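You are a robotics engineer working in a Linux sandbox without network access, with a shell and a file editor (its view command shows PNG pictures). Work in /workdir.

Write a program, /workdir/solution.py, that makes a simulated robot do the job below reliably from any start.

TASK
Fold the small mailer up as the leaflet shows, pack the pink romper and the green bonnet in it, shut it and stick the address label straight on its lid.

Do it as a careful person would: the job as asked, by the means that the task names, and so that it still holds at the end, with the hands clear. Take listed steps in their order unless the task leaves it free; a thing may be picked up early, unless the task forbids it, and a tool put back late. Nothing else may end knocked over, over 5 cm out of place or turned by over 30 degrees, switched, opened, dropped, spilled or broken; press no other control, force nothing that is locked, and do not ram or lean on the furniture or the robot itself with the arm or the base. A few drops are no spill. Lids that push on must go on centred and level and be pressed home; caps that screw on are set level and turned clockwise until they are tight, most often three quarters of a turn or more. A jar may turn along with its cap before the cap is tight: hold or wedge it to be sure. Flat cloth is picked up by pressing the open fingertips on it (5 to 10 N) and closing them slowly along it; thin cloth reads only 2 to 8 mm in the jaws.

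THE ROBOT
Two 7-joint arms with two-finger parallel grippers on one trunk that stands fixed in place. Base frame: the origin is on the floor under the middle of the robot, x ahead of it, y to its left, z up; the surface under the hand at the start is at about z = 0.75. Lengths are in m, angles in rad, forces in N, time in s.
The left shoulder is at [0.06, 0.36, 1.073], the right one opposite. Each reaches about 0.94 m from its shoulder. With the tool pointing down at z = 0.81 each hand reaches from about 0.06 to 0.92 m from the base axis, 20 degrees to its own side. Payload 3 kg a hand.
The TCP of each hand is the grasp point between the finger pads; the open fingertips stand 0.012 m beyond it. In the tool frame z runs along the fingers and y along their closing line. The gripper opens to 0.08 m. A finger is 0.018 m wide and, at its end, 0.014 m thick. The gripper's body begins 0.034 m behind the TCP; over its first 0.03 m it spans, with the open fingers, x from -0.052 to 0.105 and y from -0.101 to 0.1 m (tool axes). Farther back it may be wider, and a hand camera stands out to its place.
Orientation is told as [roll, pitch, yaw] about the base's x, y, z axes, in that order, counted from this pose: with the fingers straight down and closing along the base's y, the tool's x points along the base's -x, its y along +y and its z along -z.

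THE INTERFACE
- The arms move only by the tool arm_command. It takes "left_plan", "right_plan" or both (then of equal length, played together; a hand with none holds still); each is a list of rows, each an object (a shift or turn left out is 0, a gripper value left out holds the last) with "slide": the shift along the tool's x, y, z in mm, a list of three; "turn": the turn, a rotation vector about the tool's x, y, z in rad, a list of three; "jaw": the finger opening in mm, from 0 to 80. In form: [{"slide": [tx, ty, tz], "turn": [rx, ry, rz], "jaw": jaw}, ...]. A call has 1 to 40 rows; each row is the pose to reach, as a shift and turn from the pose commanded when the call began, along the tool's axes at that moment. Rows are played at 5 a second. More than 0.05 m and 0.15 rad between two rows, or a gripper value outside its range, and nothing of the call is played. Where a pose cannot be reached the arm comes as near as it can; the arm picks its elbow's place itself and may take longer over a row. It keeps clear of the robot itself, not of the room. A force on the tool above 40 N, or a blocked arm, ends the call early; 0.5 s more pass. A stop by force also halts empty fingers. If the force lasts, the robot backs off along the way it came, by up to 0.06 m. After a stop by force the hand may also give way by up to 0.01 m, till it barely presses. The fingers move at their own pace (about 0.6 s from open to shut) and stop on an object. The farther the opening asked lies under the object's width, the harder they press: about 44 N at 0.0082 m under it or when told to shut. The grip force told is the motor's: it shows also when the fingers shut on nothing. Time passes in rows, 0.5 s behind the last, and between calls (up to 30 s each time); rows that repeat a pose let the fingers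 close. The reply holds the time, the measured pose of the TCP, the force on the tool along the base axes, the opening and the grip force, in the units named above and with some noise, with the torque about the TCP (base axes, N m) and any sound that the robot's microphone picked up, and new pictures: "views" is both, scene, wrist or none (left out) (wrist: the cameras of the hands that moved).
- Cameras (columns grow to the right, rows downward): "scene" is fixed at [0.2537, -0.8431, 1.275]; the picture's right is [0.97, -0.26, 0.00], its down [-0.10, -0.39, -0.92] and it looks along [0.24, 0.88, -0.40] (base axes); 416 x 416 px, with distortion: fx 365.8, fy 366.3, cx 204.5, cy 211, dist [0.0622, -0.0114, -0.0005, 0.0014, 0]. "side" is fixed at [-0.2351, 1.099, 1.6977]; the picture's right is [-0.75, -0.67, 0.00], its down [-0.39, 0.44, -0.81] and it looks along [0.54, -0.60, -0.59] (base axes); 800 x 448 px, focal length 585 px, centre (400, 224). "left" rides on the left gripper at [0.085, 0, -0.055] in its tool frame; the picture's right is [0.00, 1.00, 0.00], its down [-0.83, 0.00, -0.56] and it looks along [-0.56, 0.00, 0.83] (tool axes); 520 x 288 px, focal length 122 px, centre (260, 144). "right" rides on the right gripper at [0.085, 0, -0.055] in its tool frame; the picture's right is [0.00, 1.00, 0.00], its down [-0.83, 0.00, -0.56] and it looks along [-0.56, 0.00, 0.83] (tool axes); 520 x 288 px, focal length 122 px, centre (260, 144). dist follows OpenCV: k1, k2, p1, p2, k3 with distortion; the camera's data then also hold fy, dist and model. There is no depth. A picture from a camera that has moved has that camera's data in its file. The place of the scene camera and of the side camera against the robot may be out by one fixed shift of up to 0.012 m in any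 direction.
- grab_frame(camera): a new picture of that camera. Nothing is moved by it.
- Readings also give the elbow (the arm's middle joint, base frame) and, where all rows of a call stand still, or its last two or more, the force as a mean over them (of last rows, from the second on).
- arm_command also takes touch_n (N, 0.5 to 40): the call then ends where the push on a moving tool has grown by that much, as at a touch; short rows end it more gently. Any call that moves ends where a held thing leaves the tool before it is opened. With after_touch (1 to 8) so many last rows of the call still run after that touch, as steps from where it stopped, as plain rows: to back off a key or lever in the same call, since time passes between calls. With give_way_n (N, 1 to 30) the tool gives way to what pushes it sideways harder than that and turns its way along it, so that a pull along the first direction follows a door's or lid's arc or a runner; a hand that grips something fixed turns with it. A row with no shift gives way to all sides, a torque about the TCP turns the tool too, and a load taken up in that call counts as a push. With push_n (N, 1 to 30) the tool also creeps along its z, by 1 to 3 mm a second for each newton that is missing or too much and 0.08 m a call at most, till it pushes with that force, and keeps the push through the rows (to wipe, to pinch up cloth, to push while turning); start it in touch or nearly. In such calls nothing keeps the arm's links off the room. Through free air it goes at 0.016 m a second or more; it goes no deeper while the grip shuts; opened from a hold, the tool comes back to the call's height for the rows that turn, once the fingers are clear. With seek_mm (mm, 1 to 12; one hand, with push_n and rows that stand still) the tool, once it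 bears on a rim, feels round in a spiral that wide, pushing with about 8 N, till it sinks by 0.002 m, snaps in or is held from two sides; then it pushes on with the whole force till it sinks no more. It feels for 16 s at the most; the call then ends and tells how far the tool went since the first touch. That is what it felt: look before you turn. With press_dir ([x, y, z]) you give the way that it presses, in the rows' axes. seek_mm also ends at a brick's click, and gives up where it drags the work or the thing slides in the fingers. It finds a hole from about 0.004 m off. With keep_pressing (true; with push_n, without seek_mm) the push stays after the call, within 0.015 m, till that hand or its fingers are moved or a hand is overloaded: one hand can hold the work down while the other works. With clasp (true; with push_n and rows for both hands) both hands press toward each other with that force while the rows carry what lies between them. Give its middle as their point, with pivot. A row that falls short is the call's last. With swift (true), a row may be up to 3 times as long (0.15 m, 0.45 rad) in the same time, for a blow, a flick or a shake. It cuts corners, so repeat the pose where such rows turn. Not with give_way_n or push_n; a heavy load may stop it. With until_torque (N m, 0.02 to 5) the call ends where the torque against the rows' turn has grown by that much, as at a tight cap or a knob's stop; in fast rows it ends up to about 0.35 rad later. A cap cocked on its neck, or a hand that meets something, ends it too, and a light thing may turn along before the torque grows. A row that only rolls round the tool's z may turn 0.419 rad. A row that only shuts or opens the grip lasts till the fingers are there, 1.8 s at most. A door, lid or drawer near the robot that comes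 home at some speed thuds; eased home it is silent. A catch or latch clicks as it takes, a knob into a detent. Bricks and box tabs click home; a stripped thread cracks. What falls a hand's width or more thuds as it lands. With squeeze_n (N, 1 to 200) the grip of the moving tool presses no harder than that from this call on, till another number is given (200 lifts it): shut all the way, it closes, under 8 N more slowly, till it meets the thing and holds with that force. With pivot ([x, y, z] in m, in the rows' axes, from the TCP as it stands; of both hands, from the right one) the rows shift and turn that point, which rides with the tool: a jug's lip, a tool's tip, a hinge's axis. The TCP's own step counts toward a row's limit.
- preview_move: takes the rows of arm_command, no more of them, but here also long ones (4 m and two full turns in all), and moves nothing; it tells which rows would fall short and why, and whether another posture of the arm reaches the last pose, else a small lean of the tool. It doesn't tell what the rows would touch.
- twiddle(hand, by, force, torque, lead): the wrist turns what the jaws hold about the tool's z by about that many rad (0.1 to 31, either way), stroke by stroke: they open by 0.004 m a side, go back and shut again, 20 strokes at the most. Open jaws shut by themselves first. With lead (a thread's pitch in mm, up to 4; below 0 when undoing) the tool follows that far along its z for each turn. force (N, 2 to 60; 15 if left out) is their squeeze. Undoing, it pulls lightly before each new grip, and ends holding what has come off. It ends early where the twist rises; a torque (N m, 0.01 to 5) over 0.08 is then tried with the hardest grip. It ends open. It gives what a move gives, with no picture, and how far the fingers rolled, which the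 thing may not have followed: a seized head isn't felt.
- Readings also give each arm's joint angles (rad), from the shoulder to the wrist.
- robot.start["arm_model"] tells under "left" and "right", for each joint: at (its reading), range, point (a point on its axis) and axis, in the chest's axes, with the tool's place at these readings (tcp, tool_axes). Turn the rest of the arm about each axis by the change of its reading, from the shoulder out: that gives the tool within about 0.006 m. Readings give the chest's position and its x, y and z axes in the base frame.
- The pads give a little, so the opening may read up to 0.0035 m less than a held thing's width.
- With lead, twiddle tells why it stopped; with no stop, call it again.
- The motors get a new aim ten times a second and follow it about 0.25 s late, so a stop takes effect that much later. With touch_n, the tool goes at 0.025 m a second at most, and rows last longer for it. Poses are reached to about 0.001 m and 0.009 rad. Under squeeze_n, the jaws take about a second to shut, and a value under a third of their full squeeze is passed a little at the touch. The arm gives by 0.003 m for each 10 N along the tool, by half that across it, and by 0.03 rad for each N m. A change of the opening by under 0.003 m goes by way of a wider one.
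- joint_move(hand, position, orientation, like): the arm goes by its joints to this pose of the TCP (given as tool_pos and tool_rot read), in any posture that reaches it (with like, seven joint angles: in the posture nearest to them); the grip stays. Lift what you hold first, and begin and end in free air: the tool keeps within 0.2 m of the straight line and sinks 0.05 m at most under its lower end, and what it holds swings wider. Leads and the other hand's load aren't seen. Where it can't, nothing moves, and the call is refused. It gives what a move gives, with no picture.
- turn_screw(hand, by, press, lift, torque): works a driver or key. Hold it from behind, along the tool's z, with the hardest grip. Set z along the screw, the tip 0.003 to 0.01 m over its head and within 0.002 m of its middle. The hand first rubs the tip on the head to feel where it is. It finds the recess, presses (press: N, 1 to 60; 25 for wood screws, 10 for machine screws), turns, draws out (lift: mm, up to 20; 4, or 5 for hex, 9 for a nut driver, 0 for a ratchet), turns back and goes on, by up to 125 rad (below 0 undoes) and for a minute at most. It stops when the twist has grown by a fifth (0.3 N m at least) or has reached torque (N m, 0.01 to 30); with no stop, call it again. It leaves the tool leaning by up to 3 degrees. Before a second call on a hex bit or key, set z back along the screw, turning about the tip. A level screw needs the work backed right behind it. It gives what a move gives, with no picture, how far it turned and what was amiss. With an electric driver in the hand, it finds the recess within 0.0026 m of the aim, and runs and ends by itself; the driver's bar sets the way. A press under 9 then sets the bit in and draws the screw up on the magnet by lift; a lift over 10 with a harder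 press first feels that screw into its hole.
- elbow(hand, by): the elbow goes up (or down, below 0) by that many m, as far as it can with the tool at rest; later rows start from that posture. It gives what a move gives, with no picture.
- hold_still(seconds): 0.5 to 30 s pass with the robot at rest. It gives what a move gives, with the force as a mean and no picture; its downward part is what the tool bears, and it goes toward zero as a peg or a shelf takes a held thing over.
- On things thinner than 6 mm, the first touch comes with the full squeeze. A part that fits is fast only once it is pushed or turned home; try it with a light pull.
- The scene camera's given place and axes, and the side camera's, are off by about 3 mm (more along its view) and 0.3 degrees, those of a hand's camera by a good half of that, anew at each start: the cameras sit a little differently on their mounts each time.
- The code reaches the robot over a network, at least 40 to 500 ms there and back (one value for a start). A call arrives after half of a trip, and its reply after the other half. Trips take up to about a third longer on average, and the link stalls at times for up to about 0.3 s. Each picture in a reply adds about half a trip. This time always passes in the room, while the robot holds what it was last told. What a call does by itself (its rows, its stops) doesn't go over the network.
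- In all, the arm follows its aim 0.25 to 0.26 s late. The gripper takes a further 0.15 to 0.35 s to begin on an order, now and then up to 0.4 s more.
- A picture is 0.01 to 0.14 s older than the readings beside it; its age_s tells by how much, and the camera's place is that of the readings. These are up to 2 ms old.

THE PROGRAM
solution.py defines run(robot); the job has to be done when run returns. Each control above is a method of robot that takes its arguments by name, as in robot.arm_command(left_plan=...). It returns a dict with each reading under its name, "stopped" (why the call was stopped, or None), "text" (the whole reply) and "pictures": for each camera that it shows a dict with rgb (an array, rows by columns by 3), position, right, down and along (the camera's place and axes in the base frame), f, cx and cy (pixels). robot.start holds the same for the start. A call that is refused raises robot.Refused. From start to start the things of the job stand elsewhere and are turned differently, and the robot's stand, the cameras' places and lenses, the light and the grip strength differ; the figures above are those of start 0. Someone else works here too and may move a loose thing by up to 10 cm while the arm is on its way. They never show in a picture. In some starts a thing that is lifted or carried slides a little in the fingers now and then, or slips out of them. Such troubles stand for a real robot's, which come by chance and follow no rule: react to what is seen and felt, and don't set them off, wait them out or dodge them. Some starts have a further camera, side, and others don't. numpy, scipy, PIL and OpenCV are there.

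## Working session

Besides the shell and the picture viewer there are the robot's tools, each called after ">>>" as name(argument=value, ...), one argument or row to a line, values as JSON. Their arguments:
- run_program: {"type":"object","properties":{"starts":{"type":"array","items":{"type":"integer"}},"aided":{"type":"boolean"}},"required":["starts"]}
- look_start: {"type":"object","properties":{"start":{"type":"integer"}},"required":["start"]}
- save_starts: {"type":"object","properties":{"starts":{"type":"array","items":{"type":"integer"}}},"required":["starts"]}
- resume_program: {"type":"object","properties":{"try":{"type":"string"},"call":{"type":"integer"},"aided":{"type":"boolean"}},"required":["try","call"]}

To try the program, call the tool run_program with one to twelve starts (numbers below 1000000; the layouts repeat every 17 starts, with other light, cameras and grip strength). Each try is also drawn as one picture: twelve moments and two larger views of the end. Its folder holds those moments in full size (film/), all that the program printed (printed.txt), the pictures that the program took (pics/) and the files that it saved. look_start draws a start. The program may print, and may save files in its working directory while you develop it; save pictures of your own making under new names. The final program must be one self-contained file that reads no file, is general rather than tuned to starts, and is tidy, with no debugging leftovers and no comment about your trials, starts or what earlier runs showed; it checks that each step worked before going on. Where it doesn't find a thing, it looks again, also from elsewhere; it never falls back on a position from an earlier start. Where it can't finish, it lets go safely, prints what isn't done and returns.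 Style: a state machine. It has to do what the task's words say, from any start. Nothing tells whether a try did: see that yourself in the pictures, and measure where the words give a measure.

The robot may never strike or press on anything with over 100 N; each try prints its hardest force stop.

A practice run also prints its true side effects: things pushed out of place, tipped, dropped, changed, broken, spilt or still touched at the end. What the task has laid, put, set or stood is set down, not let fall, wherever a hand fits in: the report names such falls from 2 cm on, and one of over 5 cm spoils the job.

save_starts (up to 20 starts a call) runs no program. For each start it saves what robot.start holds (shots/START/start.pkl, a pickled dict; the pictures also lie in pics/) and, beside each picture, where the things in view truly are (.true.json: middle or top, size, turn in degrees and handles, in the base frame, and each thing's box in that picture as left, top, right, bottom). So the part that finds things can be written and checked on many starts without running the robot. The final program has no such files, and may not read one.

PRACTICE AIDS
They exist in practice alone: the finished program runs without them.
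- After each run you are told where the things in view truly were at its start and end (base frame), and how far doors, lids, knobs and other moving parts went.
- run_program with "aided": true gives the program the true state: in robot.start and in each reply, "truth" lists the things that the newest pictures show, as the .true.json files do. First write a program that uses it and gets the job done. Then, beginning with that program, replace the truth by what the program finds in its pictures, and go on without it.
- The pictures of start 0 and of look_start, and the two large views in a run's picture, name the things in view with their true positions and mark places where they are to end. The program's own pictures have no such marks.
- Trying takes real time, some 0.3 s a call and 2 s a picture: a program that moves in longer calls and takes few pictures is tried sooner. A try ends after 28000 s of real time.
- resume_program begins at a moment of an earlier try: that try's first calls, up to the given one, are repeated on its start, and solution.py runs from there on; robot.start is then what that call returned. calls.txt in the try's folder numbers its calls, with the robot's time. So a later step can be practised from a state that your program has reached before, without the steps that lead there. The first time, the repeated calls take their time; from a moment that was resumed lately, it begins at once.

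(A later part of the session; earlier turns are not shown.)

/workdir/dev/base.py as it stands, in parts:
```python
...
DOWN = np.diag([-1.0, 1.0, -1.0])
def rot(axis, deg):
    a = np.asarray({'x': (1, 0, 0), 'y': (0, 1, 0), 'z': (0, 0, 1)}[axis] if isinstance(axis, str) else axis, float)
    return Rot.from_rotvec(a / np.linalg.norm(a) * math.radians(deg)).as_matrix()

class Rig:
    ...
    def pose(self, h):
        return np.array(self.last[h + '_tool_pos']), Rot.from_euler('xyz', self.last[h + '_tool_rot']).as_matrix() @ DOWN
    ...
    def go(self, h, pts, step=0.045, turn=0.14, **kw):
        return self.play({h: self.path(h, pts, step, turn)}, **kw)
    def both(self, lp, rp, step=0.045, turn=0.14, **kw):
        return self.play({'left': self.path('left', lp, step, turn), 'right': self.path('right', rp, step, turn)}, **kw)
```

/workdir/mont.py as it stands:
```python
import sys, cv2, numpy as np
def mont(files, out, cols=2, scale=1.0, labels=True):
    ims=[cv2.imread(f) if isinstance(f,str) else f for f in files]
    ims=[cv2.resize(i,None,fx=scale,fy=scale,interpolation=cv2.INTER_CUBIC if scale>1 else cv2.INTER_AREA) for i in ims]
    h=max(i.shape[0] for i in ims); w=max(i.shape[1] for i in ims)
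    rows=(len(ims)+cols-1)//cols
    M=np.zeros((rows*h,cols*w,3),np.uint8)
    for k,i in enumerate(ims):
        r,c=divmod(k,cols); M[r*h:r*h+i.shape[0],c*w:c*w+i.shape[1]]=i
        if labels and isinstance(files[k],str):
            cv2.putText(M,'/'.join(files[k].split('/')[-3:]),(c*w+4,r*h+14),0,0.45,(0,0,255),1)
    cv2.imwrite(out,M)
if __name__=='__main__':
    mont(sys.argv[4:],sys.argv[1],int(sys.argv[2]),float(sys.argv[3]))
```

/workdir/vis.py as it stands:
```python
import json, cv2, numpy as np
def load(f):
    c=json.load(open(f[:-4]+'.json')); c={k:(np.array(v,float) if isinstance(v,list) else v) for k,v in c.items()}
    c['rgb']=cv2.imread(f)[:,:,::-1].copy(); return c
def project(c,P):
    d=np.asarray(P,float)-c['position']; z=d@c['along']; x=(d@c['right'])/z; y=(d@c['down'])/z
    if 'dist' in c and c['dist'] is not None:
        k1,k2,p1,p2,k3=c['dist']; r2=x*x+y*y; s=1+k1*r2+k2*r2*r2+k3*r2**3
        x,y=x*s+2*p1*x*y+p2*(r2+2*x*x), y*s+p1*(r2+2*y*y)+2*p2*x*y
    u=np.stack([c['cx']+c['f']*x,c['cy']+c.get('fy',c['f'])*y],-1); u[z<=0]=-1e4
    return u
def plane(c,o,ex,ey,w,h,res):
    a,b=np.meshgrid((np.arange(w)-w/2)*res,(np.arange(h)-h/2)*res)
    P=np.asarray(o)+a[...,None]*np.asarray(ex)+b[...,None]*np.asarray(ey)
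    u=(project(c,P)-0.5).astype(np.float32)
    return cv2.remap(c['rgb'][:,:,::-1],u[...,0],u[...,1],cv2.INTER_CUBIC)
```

>>> run_program(
  starts=[0],
)

```text
start 0: the program ran to its end; ended at 49 s after 20 calls; force stops 4, the hardest at 58 N; side effects: none; picture: runs/003_start0/film.png
truly, at the start (base frame, m): small mailer middle [0.341, 0.1, 0.751], turned -88.0 degrees; pink romper middle [0.355, 0.414, 0.758], turned -3.0 degrees; small mailer inside top [0.345, 0.101, 0.753], turned -88.0 degrees; green bonnet middle [0.319, 0.537, 0.759], turned 48.0 degrees; address label middle [0.291, -0.298, 0.825], turned -80.0 degrees; bagged navy top middle [0.617, 0.527, 0.782], turned -88.0 degrees; small mailer tuck flap middle [0.577, 0.109, 0.751], turned to -0.0 degrees (shut 90.0, open 0.0); front flap middle [0.879, 0.165, 0.877], turned to 0.0 degrees (shut 0.0, open 90.0); small mailer right lid wing middle [0.505, -0.01, 0.751], turned to 0.0 degrees (shut 90.0, open 0.0); mailer leaflet middle [0.99, 0.108, 1.05], turned -90.0 degrees; small mailer lid middle [0.501, 0.106, 0.751], turned to -0.0 degrees (shut 90.0, open 0.0); bagged checked shirt middle [0.672, 0.541, 0.763], turned -89.0 degrees; front flap middle [0.873, 0.166, 0.793], turned to 0.0 degrees (shut 0.0, open 90.0); small mailer left inner wall middle [0.333, 0.307, 0.751], turned to -0.0 degrees (shut 90.0, open 0.0); small mailer right back ear middle [0.424, -0.018, 0.751], turned to 0.0 degrees (shut 90.0, open 0.0); small mailer left wall top middle [0.335, 0.272, 0.751], turned to -0.0 degrees (shut 90.0, open 0.0)
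truly, at the end (base frame, m): small mailer middle [0.341, 0.1, 0.751], turned -88.0 degrees; pink romper middle [0.355, 0.414, 0.758], turned -3.0 degrees; small mailer inside top [0.345, 0.101, 0.753], turned -88.0 degrees; green bonnet middle [0.319, 0.537, 0.759], turned 48.0 degrees; address label middle [0.291, -0.298, 0.825], turned -80.0 degrees; bagged light blue top middle [0.579, -0.372, 0.798], turned -88.0 degrees; bagged grey top middle [0.579, -0.341, 0.783], turned -91.0 degrees; bagged rainbow top middle [0.635, -0.412, 0.815], turned -93.0 degrees; label feeder middle [0.334, -0.291, 0.787], turned -80.0 degrees; bagged black top middle [0.607, -0.334, 0.764], turned -92.0 degrees; bagged navy top middle [0.617, 0.527, 0.782], turned -88.0 degrees; small mailer left inner wall middle [0.333, 0.307, 0.751], turned to -0.0 degrees (shut 90.0, open 0.0); small mailer left wall top middle [0.335, 0.272, 0.751], turned to -0.0 degrees (shut 90.0, open 0.0); small mailer left back ear middle [0.416, 0.224, 0.751], turned to 0.0 degrees (shut 90.0, open 0.0); small mailer left lid wing middle [0.496, 0.222, 0.751], turned to 0.0 degrees (shut 90.0, open 0.0); small mailer left outer wall middle [0.336, 0.236, 0.751], turned to -0.0 degrees (shut 90.0, open 0.0)
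truly, parts that move: small mailer tuck flap turns from 90 (shut) to 0 (open) degrees: -0 at the start, -0 to -0 on the way, -0 at the end; front flap turns from 0 (shut) to 90 (open) degrees: 0 at the start, 0 to 0 on the way, 0 at the end; small mailer right lid wing turns from 90 (shut) to 0 (open) degrees: 0 at the start, 0 to 0 on the way, 0 at the end; small mailer lid turns from 90 (shut) to 0 (open) degrees: -0 at the start, -0 to -0 on the way, -0 at the end; front flap turns from 0 (shut) to 90 (open) degrees: 0 at the start, 0 to 0 on the way, 0 at the end; small mailer left inner wall turns from 90 (shut) to 0 (open) degrees: -0 at the start, -0 to -0 on the way, -0 at the end; small mailer right back ear turns from 90 (shut) to 0 (open) degrees: 0 at the start, 0 to 0 on the way, 0 at the end; small mailer left wall top turns from 90 (shut) to 0 (open) degrees: -0 at the start, -0 to -0 on the way, -0 at the end
SHORT ['left hand out of reach, approached as far as the arm can: row 8 (row 8: the arm is stretched; short by 0.006 m and 0.0 rad)']
SHORT ['right hand out of reach, approached as far as the arm can: row 7 (row 7: the arm is stretched; short by 0.019 m and 0.0 rad)']
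SHORT ['right hand out of reach, approached as far as the arm can: row 1 (row 1: the arm is stretched; short by 0.038 m and 0.0 rad)']
SHORT ['right hand out of reach, approached as far as the arm can: row 1 (row 1: the arm is stretched; short by 0.039 m and 0.0 rad)']
SHORT ['right hand out of reach, approached as far as the arm can: row 1 (row 1: the arm is stretched; short by 0.041 m and 0.0 rad)']
```

```bash
cd /workdir; ls runs/003_start0/pics/*.png | xargs -n1 basename | tr '\n' ' '; python3 -c "
from vis import *
from mont import mont
import glob
ims=[]
for f in sorted(glob.glob('runs/003_start0/pics/*t.png'))[2:10]:
    ims.append(cv2.imread(f)[::-1,::-1].copy())
mont(ims,'v/a.png',3,1)
"
```

```text
000_left.png 000_right.png 000_scene.png 000_side.png 004_left.png 005_left.png 006_left.png 007_left.png 012_right.png 014_right.png 015_right.png 016_right.png 019_right.png 020_right.png 021_right.png 023_right.png 024_right.png 026_right.png 027_right.png 027_scene.png 
```

View /workdir/v/a.png

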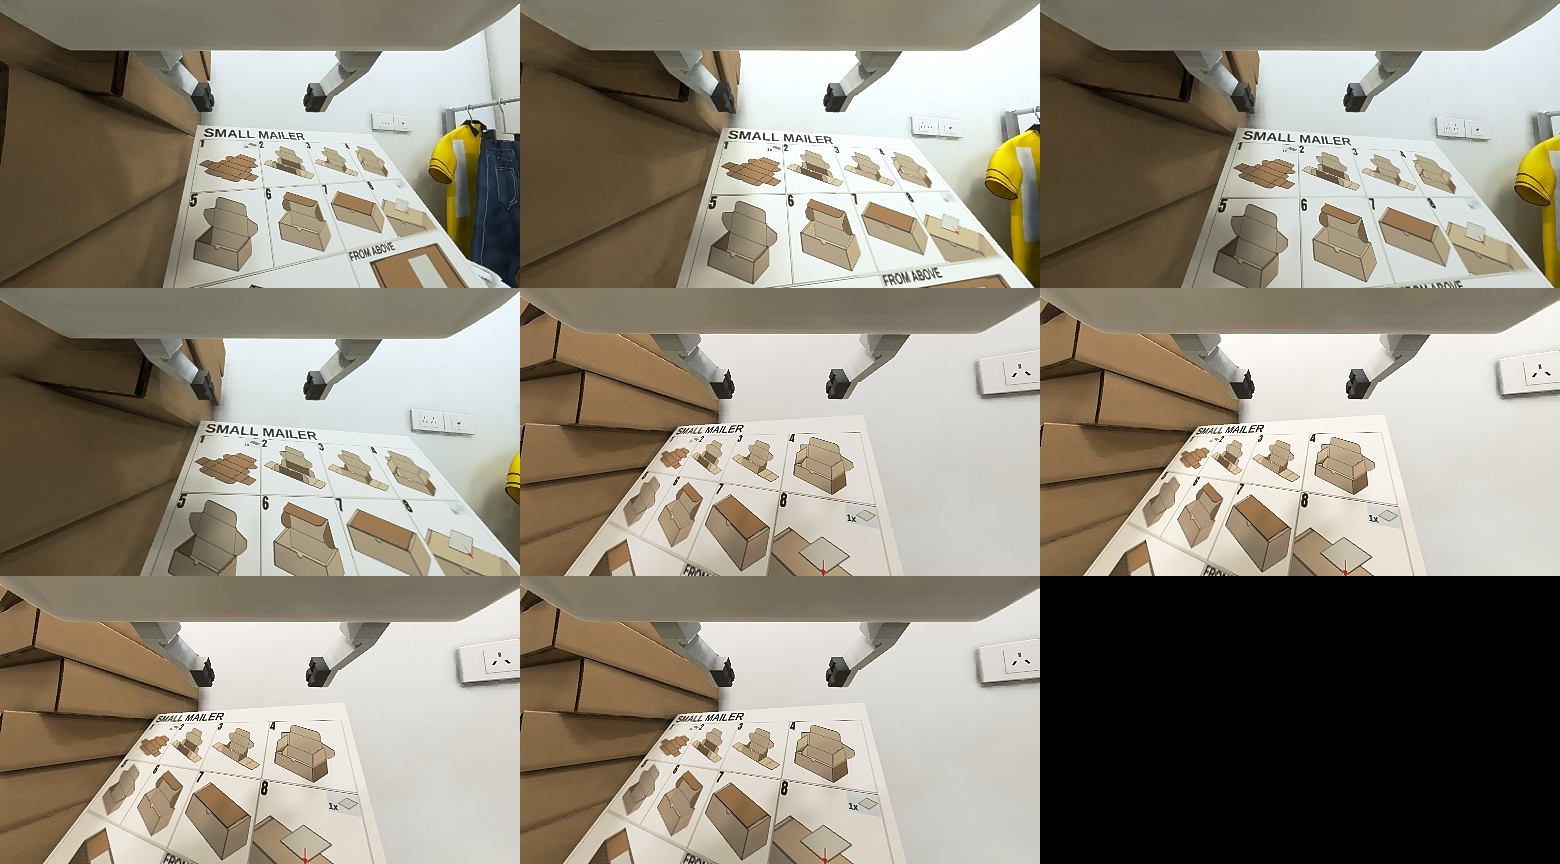

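```bash
cd /workdir; python3 -c "
from vis import *
from mont import mont
up=np.array([0.587,0,0.809]); o=np.array([0.985,0.108,1.053])+0.05*up
ims=[]
for f in ['007_left','005_left','016_right']:
    c=load(f'runs/003_start0/pics/{f}.png')
    ims.append(plane(c,o,[0,-1,0],-up,1500,800,0.0003))
im=ims[0].copy(); im[400:]=ims[1][400:]; im[:,800:]=ims[2][:,800:]
cv2.imwrite('v/a.png',im)
a=np.radians(2.1); X=np.array([np.cos(a),np.sin(a),0]); Y=np.array([-np.sin(a),np.cos(a),0])
ims=[]
for n in ['020','024']:
    c=load(f'runs/003_start0/pics/{n}_right.png')
    o=np.array([0.3405,0.1005,0.753])+0.08*X
    im=plane(c,o,-Y,-X,1000,860,0.0005)
    for k in range(-24,25,2):
        cv2.line(im,(500-k*20,0),(500-k*20,8),(0,0,255),1); cv2.putText(im,str(k),(492-k*20,20),0,0.35,(255,255,255),1)
    for k in range(-12,30,2):
        y=430+160-k*20; cv2.line(im,(0,y),(8,y),(0,0,255),1); cv2.putText(im,str(k),(10,y+4),0,0.35,(255,255,255),1)
    ims.append(im)
mont(ims,'v/b.png',2,1)
"
```

```text
(no output)
```

View /workdir/v/a.png

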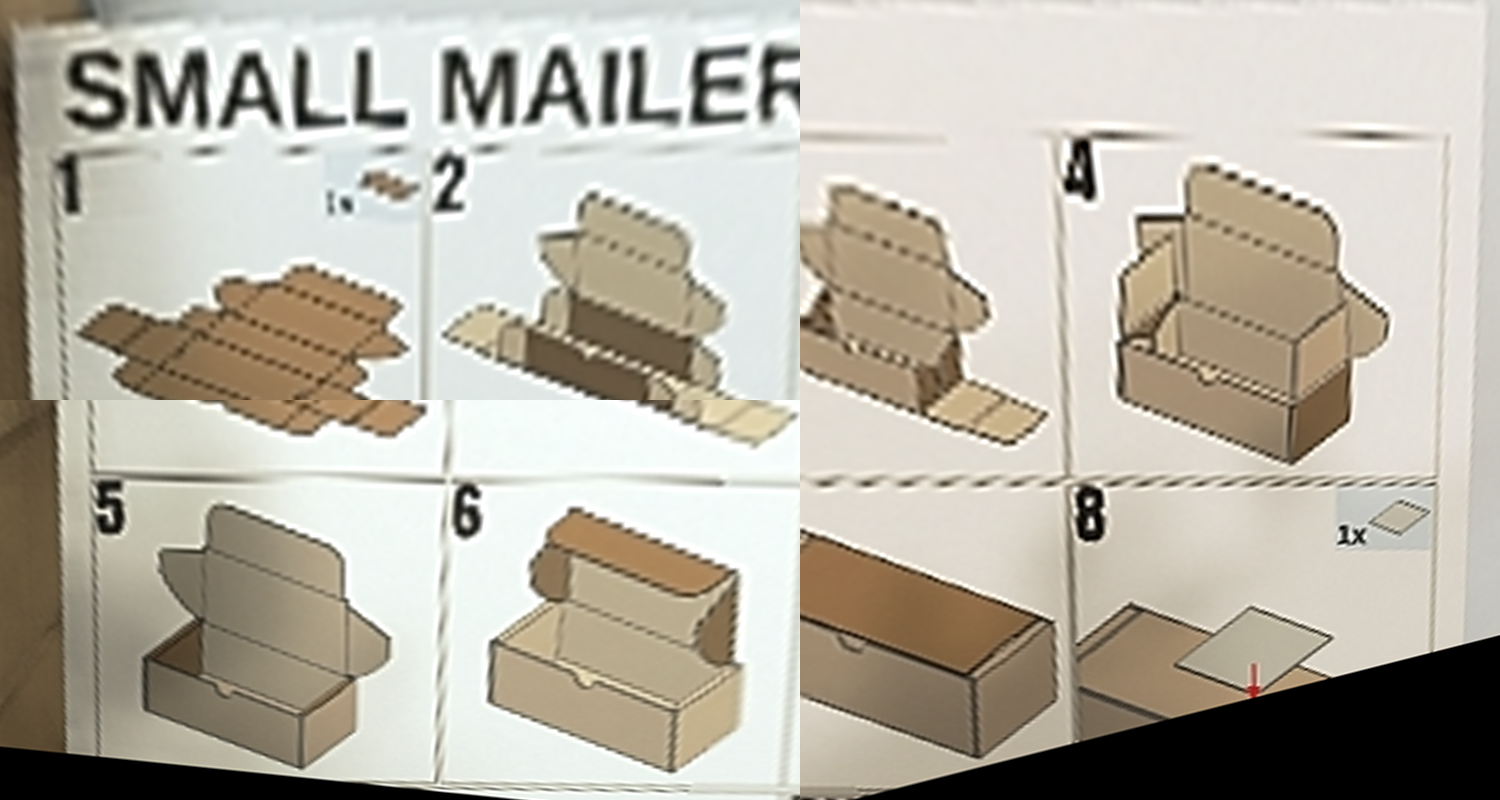

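View /workdir/v/b.png

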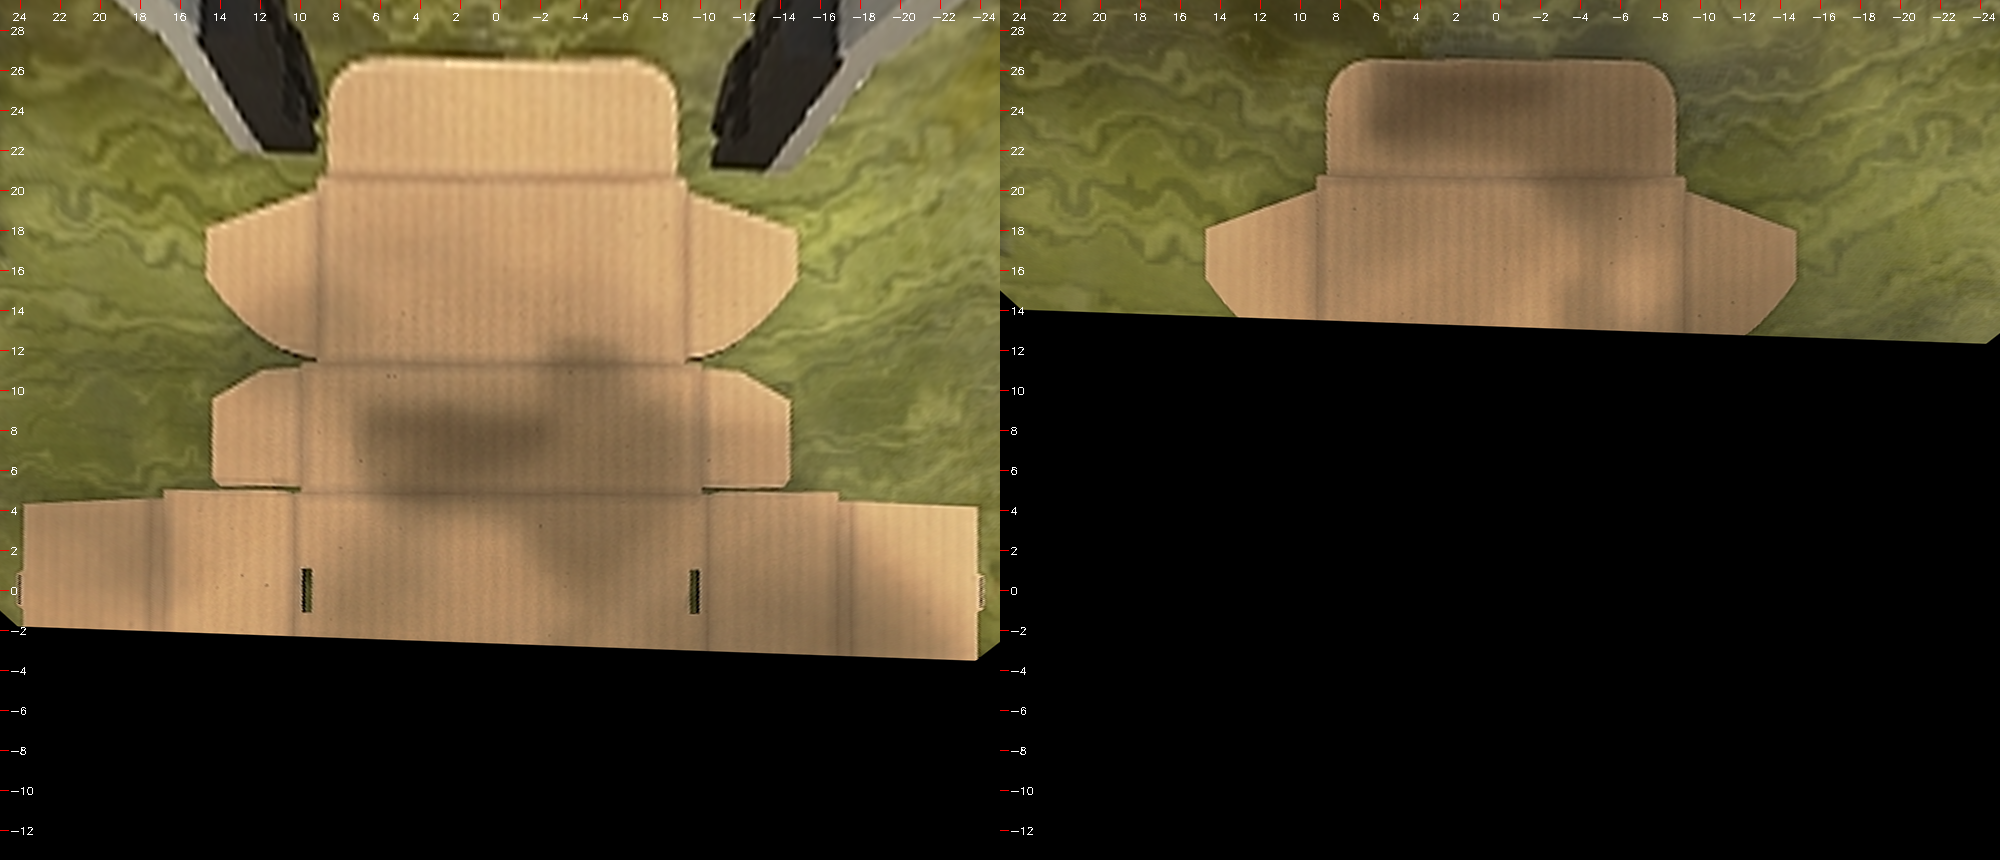

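```bash
cd /workdir; pip list 2>/dev/null | head -30; cat >> dev/base.py <<'EOF'

def tool(yaw=0.0, pitch=0.0, roll=0.0):
    return rot('z', yaw) @ rot('y', pitch) @ rot('x', roll) @ DOWN

class Dev(Rig):
    """development helpers (aided)"""
    def truth(self):
        return {t['name'].replace('small mailer ', ''): t for t in self.last.get('truth', [])}
    def frame(self, o=None, yaw=None):
        T = self.truth()
        if o is None:
            o = T['small mailer']['centre']; yaw = T['small mailer']['yaw'] + 90
        self.o = np.array([o[0], o[1], 0.75]); self.B = rot('z', yaw)
    def P(self, x, y, z): return self.o + self.B @ np.array([x, y, z]) / 1000
    def tip(self, xyz, R, jaw=None, off=(0, 0, 12)):
        R = self.B @ R
        return (self.P(*xyz) - R @ np.array(off) / 1000, R, jaw)
    def where(self, h, off=(0, 0, 12)):
        p, R = self.pose(h)
        return self.B.T @ (p + R @ np.array(off) / 1000 - self.o) * 1000
    def say(self, tag, hs=('left', 'right')):
        s = '%s t=%.0f' % (tag, self.last['t'])
        for h in hs:
            s += ' %s%s F%s w%.1f' % (h[0], np.round(self.where(h), 1).tolist(), np.round(self.B.T @ self.last[h + '_wrist_force'], 1).tolist(), self.last[h + '_width'] * 1000)
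        if self.last['stopped']: s += ' STOP ' + str(self.last['stopped'])[:50]
        for l in self.last['text'].split('\n'):
            if 'sound' in l or 'click' in l or 'heard' in l: s += ' | ' + l
        print(s)
    def look(self, tag='', cams=('side',)):
        T = {}
        keep = self.last
        for c in cams:
            self.last = self.robot.grab_frame(camera=c); T.update(self.truth())
        self.last = keep
        ab = lambda n: ''.join(w[0] for w in n.split())
        s = ' '.join('%s=%.0f' % (ab(n), t['now']) for n, t in sorted(T.items()) if 'now' in t and n != 'front flap' and abs(t['now']) > 0.6)
        if 'small mailer' in T:
            m = T['small mailer']; s += ' box%s yaw%.0f tilt%d' % (np.round(self.B.T @ (np.array(m['centre']) - self.o) * 1000).tolist(), m['yaw'] + 90, m['tilt'])
        print('  LOOK', tag, s)
        return T
EOF
cat > dev/e2.py <<'EOF'
def run(robot):
    g = Dev(robot); g.frame((0.4882,-0.049), -1.0)
    # pictures of the gripper
    g.both([((0.45,0.22,1.0), tool(90,-56), 80)], [((0.45,-0.05,0.98), tool(0), 40)])
    g.both([((0.45,0.22,1.0), tool(-90,-56), 80)], [((0.45,-0.05,0.98), tool(0), 40)])
EOF
cat > dev/e2.py <<'EOF'
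def run(robot):
    g = Dev(robot); g.frame((0.4882,-0.049), -1.0)
    g.both([((0.45,0.3,1.05), tool(-90,-40), 80)], [((0.45,-0.15,0.98), tool(0), 30)])
    g.both([((0.45,0.08,1.05), tool(-90,-40), 80)], [((0.43,-0.08,0.94), tool(0), 30)], views='wrist')
    g.go('right', [((0.45,-0.15,0.94), tool(0)),((0.45,-0.15,0.94), tool(90)),((0.45,-0.08,0.94), tool(90), 30)])
    robot.grab_frame(camera='left')
    g.go('right', [((0.45,-0.2,0.96), tool(90))])
    g.both([g.tip((0,40,60), tool(-90), 0)], [g.tip((0,-255,120), tool(90), 0)])
    g.both([g.tip((0,40,10), tool(-90), 0)], [g.tip((0,-255,10), tool(90), 0)]); g.say('pre')
    g.go('left', [g.tip((0,40,-5), tool(-90))], step=0.003, touch_n=3); g.say('ltouch')
    g.go('left', [(None,)]*5, push_n=12, keep_pressing=True); g.say('lpress')
    g.go('right', [g.tip((0,-255,-5), tool(90))], step=0.002, touch_n=2); g.say('rtouch')
    g.go('right', [(None,)]*3); g.say('rest'); z0 = g.where('right')[2]
    g.go('right', [g.tip((25,-255,z0+0.7), tool(90))]); g.say('up')
    g.go('right', [g.tip((25,-235,z0+0.7), tool(90))], step=0.002, touch_n=3); g.say('edge')
    y0 = g.where('right')[1]
    for z in (3,6,10,15,25):
        y = y0 + 0.5 + (63 - math.sqrt(63**2 - z*z))
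        g.go('right', [g.tip((25,y,z0+0.7+z), tool(90))]+[(None,)]*2, step=0.002); g.say('z%d'%z); g.look()
EOF
cat dev/base.py dev/e2.py > solution.py
```

```text
(no output)
```

>>> run_program(
  starts=[9],
  aided=true,
)

```text
start 9: the program ran to its end; ended at 34 s after 23 calls; force stops 1, the hardest at 40 N; side effects: order box is still touched; picture: runs/004_start9/film.png
truly, at the start (base frame, m): small mailer middle [0.488, -0.049, 0.751], turned -91.0 degrees; pink romper middle [0.526, 0.274, 0.758], turned 7.0 degrees; small mailer inside top [0.492, -0.049, 0.753], turned -91.0 degrees; green bonnet middle [0.495, 0.393, 0.759], turned 9.0 degrees; address label middle [0.458, -0.452, 0.825], turned -81.0 degrees; small mailer left inner wall middle [0.492, 0.158, 0.751], turned to -0.0 degrees (shut 90.0, open 0.0); small mailer left wall top middle [0.491, 0.123, 0.751], turned to -0.0 degrees (shut 90.0, open 0.0); small mailer left outer wall middle [0.49, 0.087, 0.751], turned to -0.0 degrees (shut 90.0, open 0.0); small mailer left back ear middle [0.57, 0.071, 0.751], turned to 0.0 degrees (shut 90.0, open 0.0); small mailer right back ear middle [0.565, -0.171, 0.751], turned to 0.0 degrees (shut 90.0, open 0.0); small mailer right lid wing middle [0.646, -0.167, 0.751], turned to 0.0 degrees (shut 90.0, open 0.0); small mailer left front ear middle [0.411, 0.074, 0.751], turned to -0.0 degrees (shut 90.0, open 0.0); small mailer right wall top middle [0.485, -0.221, 0.751], turned to -0.0 degrees (shut 90.0, open 0.0); small mailer right inner wall middle [0.484, -0.256, 0.751], turned to -0.0 degrees (shut 90.0, open 0.0); small mailer right outer wall middle [0.485, -0.185, 0.751], turned to -0.0 degrees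 (shut 90.0, open 0.0); small mailer left lid wing middle [0.65, 0.064, 0.751], turned to 0.0 degrees (shut 90.0, open 0.0)
truly, at the end (base frame, m): small mailer middle [0.488, -0.05, 0.751], turned -91.0 degrees; pink romper middle [0.526, 0.274, 0.758], turned 7.0 degrees; small mailer inside top [0.492, -0.05, 0.753], turned -91.0 degrees; address label middle [0.458, -0.452, 0.825], turned -81.0 degrees; small mailer right inner wall middle [0.485, -0.256, 0.752], turned to -0.0 degrees (shut 90.0, open 0.0); small mailer right wall top middle [0.485, -0.221, 0.752], turned to -0.0 degrees (shut 90.0, open 0.0); small mailer back wall middle [0.57, -0.051, 0.751], turned to 0.0 degrees (shut 90.0, open 0.0); small mailer front wall middle [0.408, -0.048, 0.752], turned to 0.0 degrees (shut 90.0, open 0.0); small mailer right outer wall middle [0.486, -0.186, 0.751], turned to 0.0 degrees (shut 90.0, open 0.0); small mailer left front ear middle [0.411, 0.073, 0.752], turned to 0.0 degrees (shut 90.0, open 0.0); small mailer right back ear middle [0.566, -0.172, 0.752], turned to 0.0 degrees (shut 90.0, open 0.0); small mailer right front ear middle [0.407, -0.169, 0.752], turned to 0.0 degrees (shut 90.0, open 0.0); small mailer lid middle [0.649, -0.052, 0.752], turned to -0.0 degrees (shut 90.0, open 0.0); label feeder middle [0.501, -0.445, 0.787], turned -81.0 degrees; small mailer left lid wing middle [0.65, 0.063, 0.752], turned to 0.0 degrees (shut 90.0, open 0.0); small mailer right lid wing middle [0.646, -0.168, 0.752], turned to -0.0 degrees (shut 90.0, open 0.0)
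truly, parts that move: small mailer left inner wall turns from 90 (shut) to 0 (open) degrees: -0 at the start, -0 to -0 on the way, -0 at the end; small mailer left wall top turns from 90 (shut) to 0 (open) degrees: -0 at the start, -0 to -0 on the way, -0 at the end; small mailer left outer wall turns from 90 (shut) to 0 (open) degrees: -0 at the start, -0 to -0 on the way, 0 at the end; small mailer left back ear turns from 90 (shut) to 0 (open) degrees: 0 at the start, 0 to 0 on the way, 0 at the end; small mailer right back ear turns from 90 (shut) to 0 (open) degrees: 0 at the start, 0 to 0 on the way, 0 at the end; small mailer right lid wing turns from 90 (shut) to 0 (open) degrees: 0 at the start, 0 to 0 on the way, -0 at the end; small mailer left front ear turns from 90 (shut) to 0 (open) degrees: -0 at the start, -0 to -0 on the way, 0 at the end; small mailer right wall top turns from 90 (shut) to 0 (open) degrees: -0 at the start, -0 to -0 on the way, -0 at the end
pre t=14 l[0.4, 40.7, 9.6] F[-0.6, 0.4, -0.3] w0.1 r[-0.6, -255.7, 13.4] F[0.4, -0.7, -0.1] w8.2 STOP stopped in row 3 (right hand): the force on the to
ltouch t=16 l[0.5, 40.7, 3.3] F[-0.0, 0.3, 0.8] w0.1 r[-0.6, -255.7, 13.7] F[-0.2, 0.4, 0.3] w0.1 STOP stopped in row 4 (left hand): the force on the too
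lpress t=18 l[0.8, 40.3, 3.2] F[-2.3, 2.7, 13.4] w0.1 r[-0.7, -255.6, 13.7] F[0.3, 0.6, -0.1] w0.1
rtouch t=19 l[0.8, 40.3, 3.2] F[-2.1, 4.0, 13.7] w0.1 r[-0.9, -255.7, 13.7] F[-0.6, 0.8, 0.6] w0.1 STOP stopped in row 2 (right hand): the force on the to
rest t=20 l[0.8, 40.3, 3.2] F[-0.8, 1.8, 10.9] w0.1 r[-0.8, -255.8, 13.7] F[-0.9, -0.8, 0.8] w0.1
up t=21 l[0.8, 40.3, 3.2] F[-1.7, 1.8, 13.1] w0.1 r[25.0, -254.5, 15.0] F[0.7, 1.3, 0.0] w0.1
edge t=24 l[0.9, 40.2, 3.2] F[-0.7, 3.5, 10.2] w0.1 r[25.0, -235.2, 14.6] F[0.2, -0.3, 0.8] w0.1
z3 t=25 l[0.9, 40.2, 3.2] F[-0.9, 2.3, 10.9] w0.1 r[25.0, -235.1, 16.9] F[-0.2, -0.1, 0.2] w0.1
  LOOK   box[-0.0, -0.0, 1.0] yaw-1 tilt0
z6 t=27 l[0.9, 40.2, 3.2] F[-2.0, 2.9, 10.5] w0.1 r[25.4, -234.3, 19.8] F[-0.4, 0.4, -0.2] w0.1
  LOOK   box[-0.0, -0.0, 1.0] yaw-1 tilt0
z10 t=29 l[0.9, 40.2, 3.2] F[-1.9, 2.3, 13.0] w0.1 r[25.2, -234.4, 23.8] F[-0.0, 0.9, -0.3] w0.1
  LOOK   box[-0.0, -0.0, 1.0] yaw-1 tilt0
z15 t=31 l[0.9, 40.1, 3.2] F[-1.1, 3.8, 13.6] w0.1 r[25.4, -233.1, 28.9] F[0.1, 0.1, 0.4] w0.1
  LOOK   box[-0.0, -0.0, 1.0] yaw-1 tilt0
z25 t=34 l[0.9, 40.1, 3.2] F[-1.3, 2.8, 10.9] w0.1 r[25.2, -229.7, 39.0] F[-0.3, 0.8, 0.2] w0.1
  LOOK   box[-0.0, -1.0, 1.0] yaw-1 tilt0
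```

```bash
cd /workdir; ls runs/004_start9/pics/*.png | xargs -n1 basename | tr '\n' ' '; python3 -c "
from vis import *
from mont import mont
import glob
fs=sorted(glob.glob('runs/004_start9/pics/*_left.png'))[1:]
ims=[cv2.resize(cv2.imread(f)[::-1,::-1][30:288,100:420],None,fx=2.5,fy=2.5,interpolation=cv2.INTER_CUBIC) for f in fs]
ims.append(cv2.imread(sorted(glob.glob('runs/004_start9/pics/*_side.png'))[-1]))
ims.append(cv2.imread(sorted(glob.glob('runs/004_start9/film/*.png'))[-1]))
print(ims[-1].shape)
mont(ims,'v/a.png',2,1)
"
```

```text
000_left.png 000_right.png 000_scene.png 000_side.png 002_left.png 002_right.png 005_left.png 019_side.png 021_side.png 023_side.png 026_side.png 028_side.png (400, 640, 3)
```

View /workdir/v/a.png

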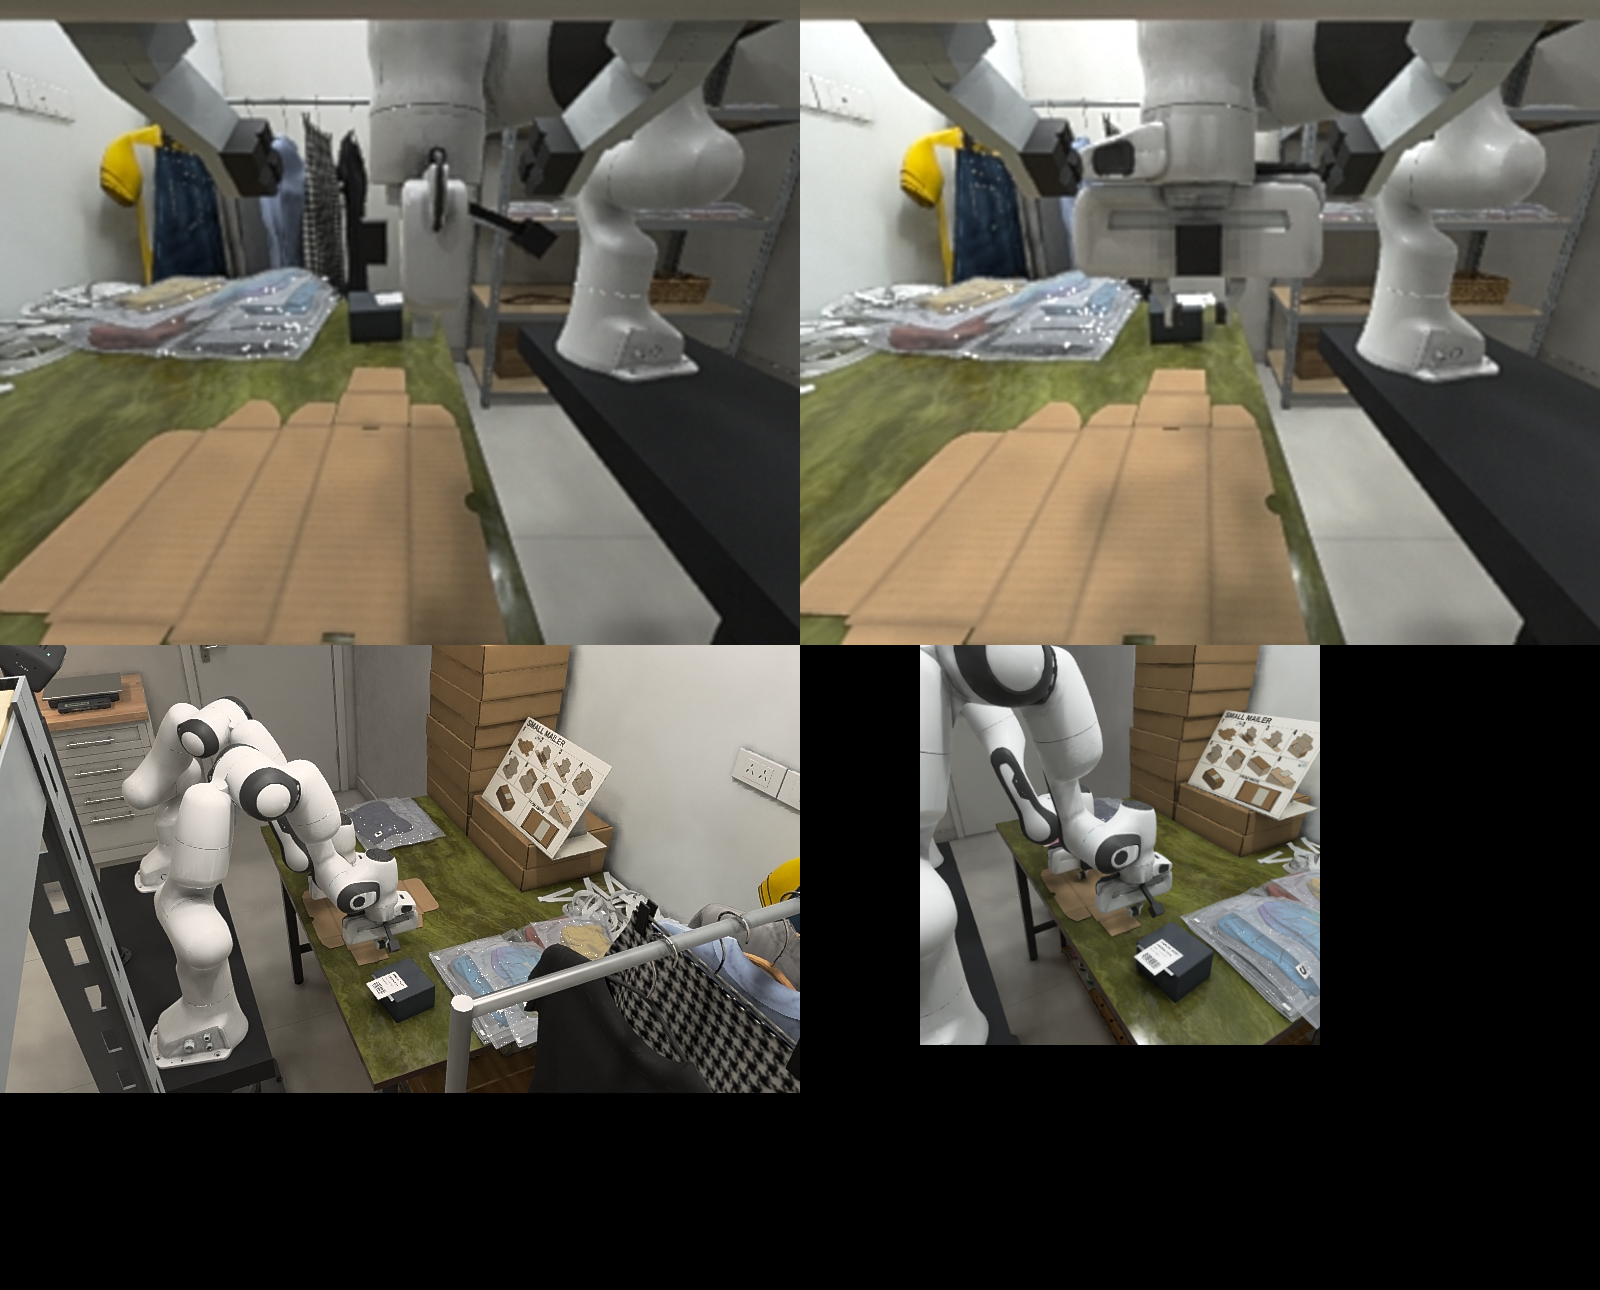

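```bash
cd /workdir; python3 -c "
from vis import *
from mont import mont
ims=[]
for f,o in (('002',(0.43,-0.08,0.94)),('005',(0.45,-0.08,0.94))):
    c=load(f'runs/004_start9/pics/{f}_left.png')
    im=plane(c,np.array(o)+[0,0,0.05],[-1,0,0],[0,0,-1],800,520,1/3000)
    for k in range(-120,121,20):
        cv2.line(im,(400+3*k,0),(400+3*k,520),(0,0,255),1); cv2.putText(im,str(k),(402+3*k,12),0,0.4,(0,255,255),1)
    for k in range(-120,31,20):
        y=410+3*k; cv2.line(im,(0,y),(800,y),(0,0,255),1); cv2.putText(im,str(k),(2,y-2),0,0.4,(0,255,255),1)
    ims.append(im)
c=load('runs/004_start9/pics/000_left.png')
im=plane(c,np.array(json.load(open('runs/004_start9/pics/000_left.json'))['position'])+[0.085-0.009,0,-0.055+0.012],[0,1,0],[0,0,-1],1600,520,1/10000)
ims+= [im[:,:800].copy(),im[:,800:].copy()]
mont(ims,'v/a.png',2,1)
"
```

```text
(no output)
```

View /workdir/v/a.png

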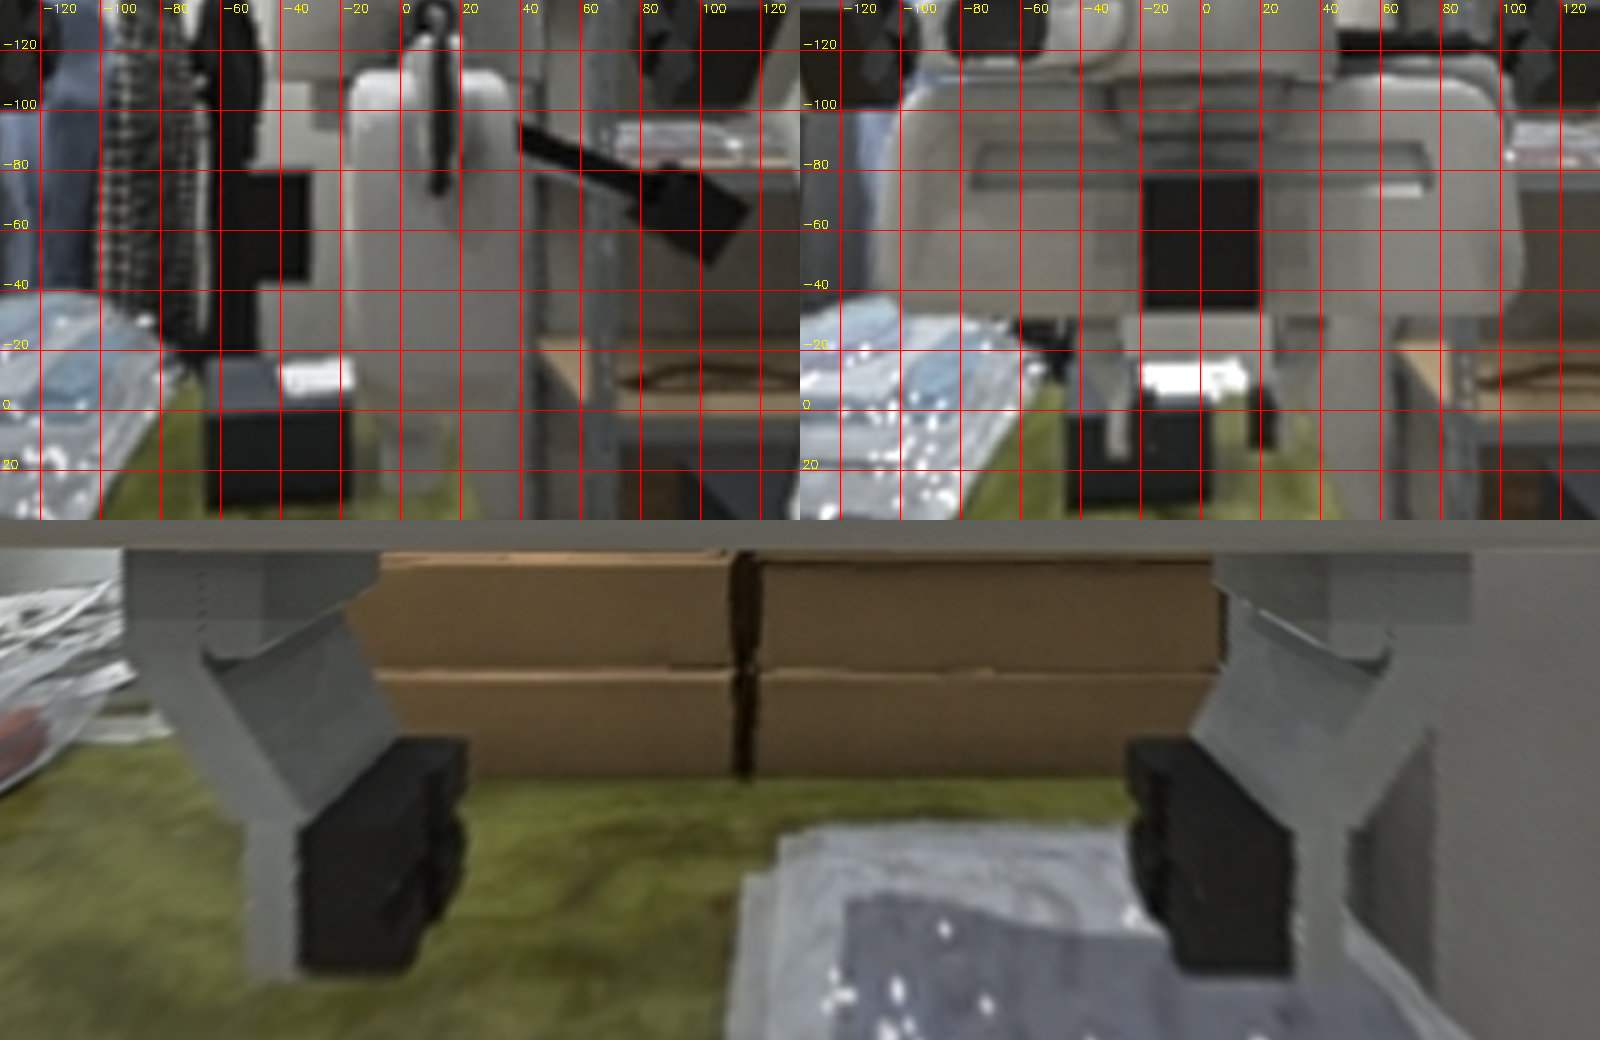

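```bash
cd /workdir
cat > dev/e2.py <<'EOF'
def run(robot):
    g = Dev(robot); g.frame((0.4882,-0.049), -1.0)
    RL = tool(0,0,-12); RR = tool(0)
    g.both([g.tip((30,88,150), RL, 0)], [g.tip((-128,-70,150), RR, 0)])
    g.both([g.tip((30,88,12), RL, 0)], [g.tip((-128,-70,8), RR, 0)]); g.say('pre')
    g.go('left', [g.tip((30,88,-5), RL)], step=0.003, touch_n=4); g.say('ltouch','l'[:0]+'' or ('left',))
    g.go('left', [(None,)]*5, push_n=20, keep_pressing=True); g.say('lpress',('left',))
    g.go('right', [g.tip((-128,-70,-5), RR)], step=0.002, touch_n=3); g.say('rtouch',('right',))
    z0 = g.where('right')[2]
    g.go('right', [g.tip((-128,-70,z0+0.8), RR)]); g.say('up',('right',))
    g.go('right', [g.tip((-112,-70,z0+0.8), RR)], step=0.002, touch_n=4); g.say('edge',('right',))
    x0 = g.where('right')[0]
    def arc(th, dr, low=0):
        t = math.radians(th)
        return g.tip((x0 + 65 - (65-dr)*math.cos(t), -70, z0+0.8+(65-dr)*math.sin(t)-low), RR)
    g.go('right', [arc(0,1.5)]*4); g.say('load')
    for th in (3,8,15,25,35):
        g.go('right', [arc(th,1.5)]+[(None,)]*3, step=0.002); g.say('th%d'%th,('right',))
        if th in (8,25): g.look()
    for th,low in ((50,3),(70,10),(90,15)):
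        g.go('right', [arc(th,1.5,low)]+[(None,)]*3, step=0.004); g.say('th%d'%th,('right',))
    g.look('90')
    g.go('right', [g.tip((-110,-70,50),RR)]); g.look('released')
    robot.hold_still(seconds=10); g.look('10s')
EOF
cat dev/base.py dev/e2.py > solution.py
```

```text
(no output)
```

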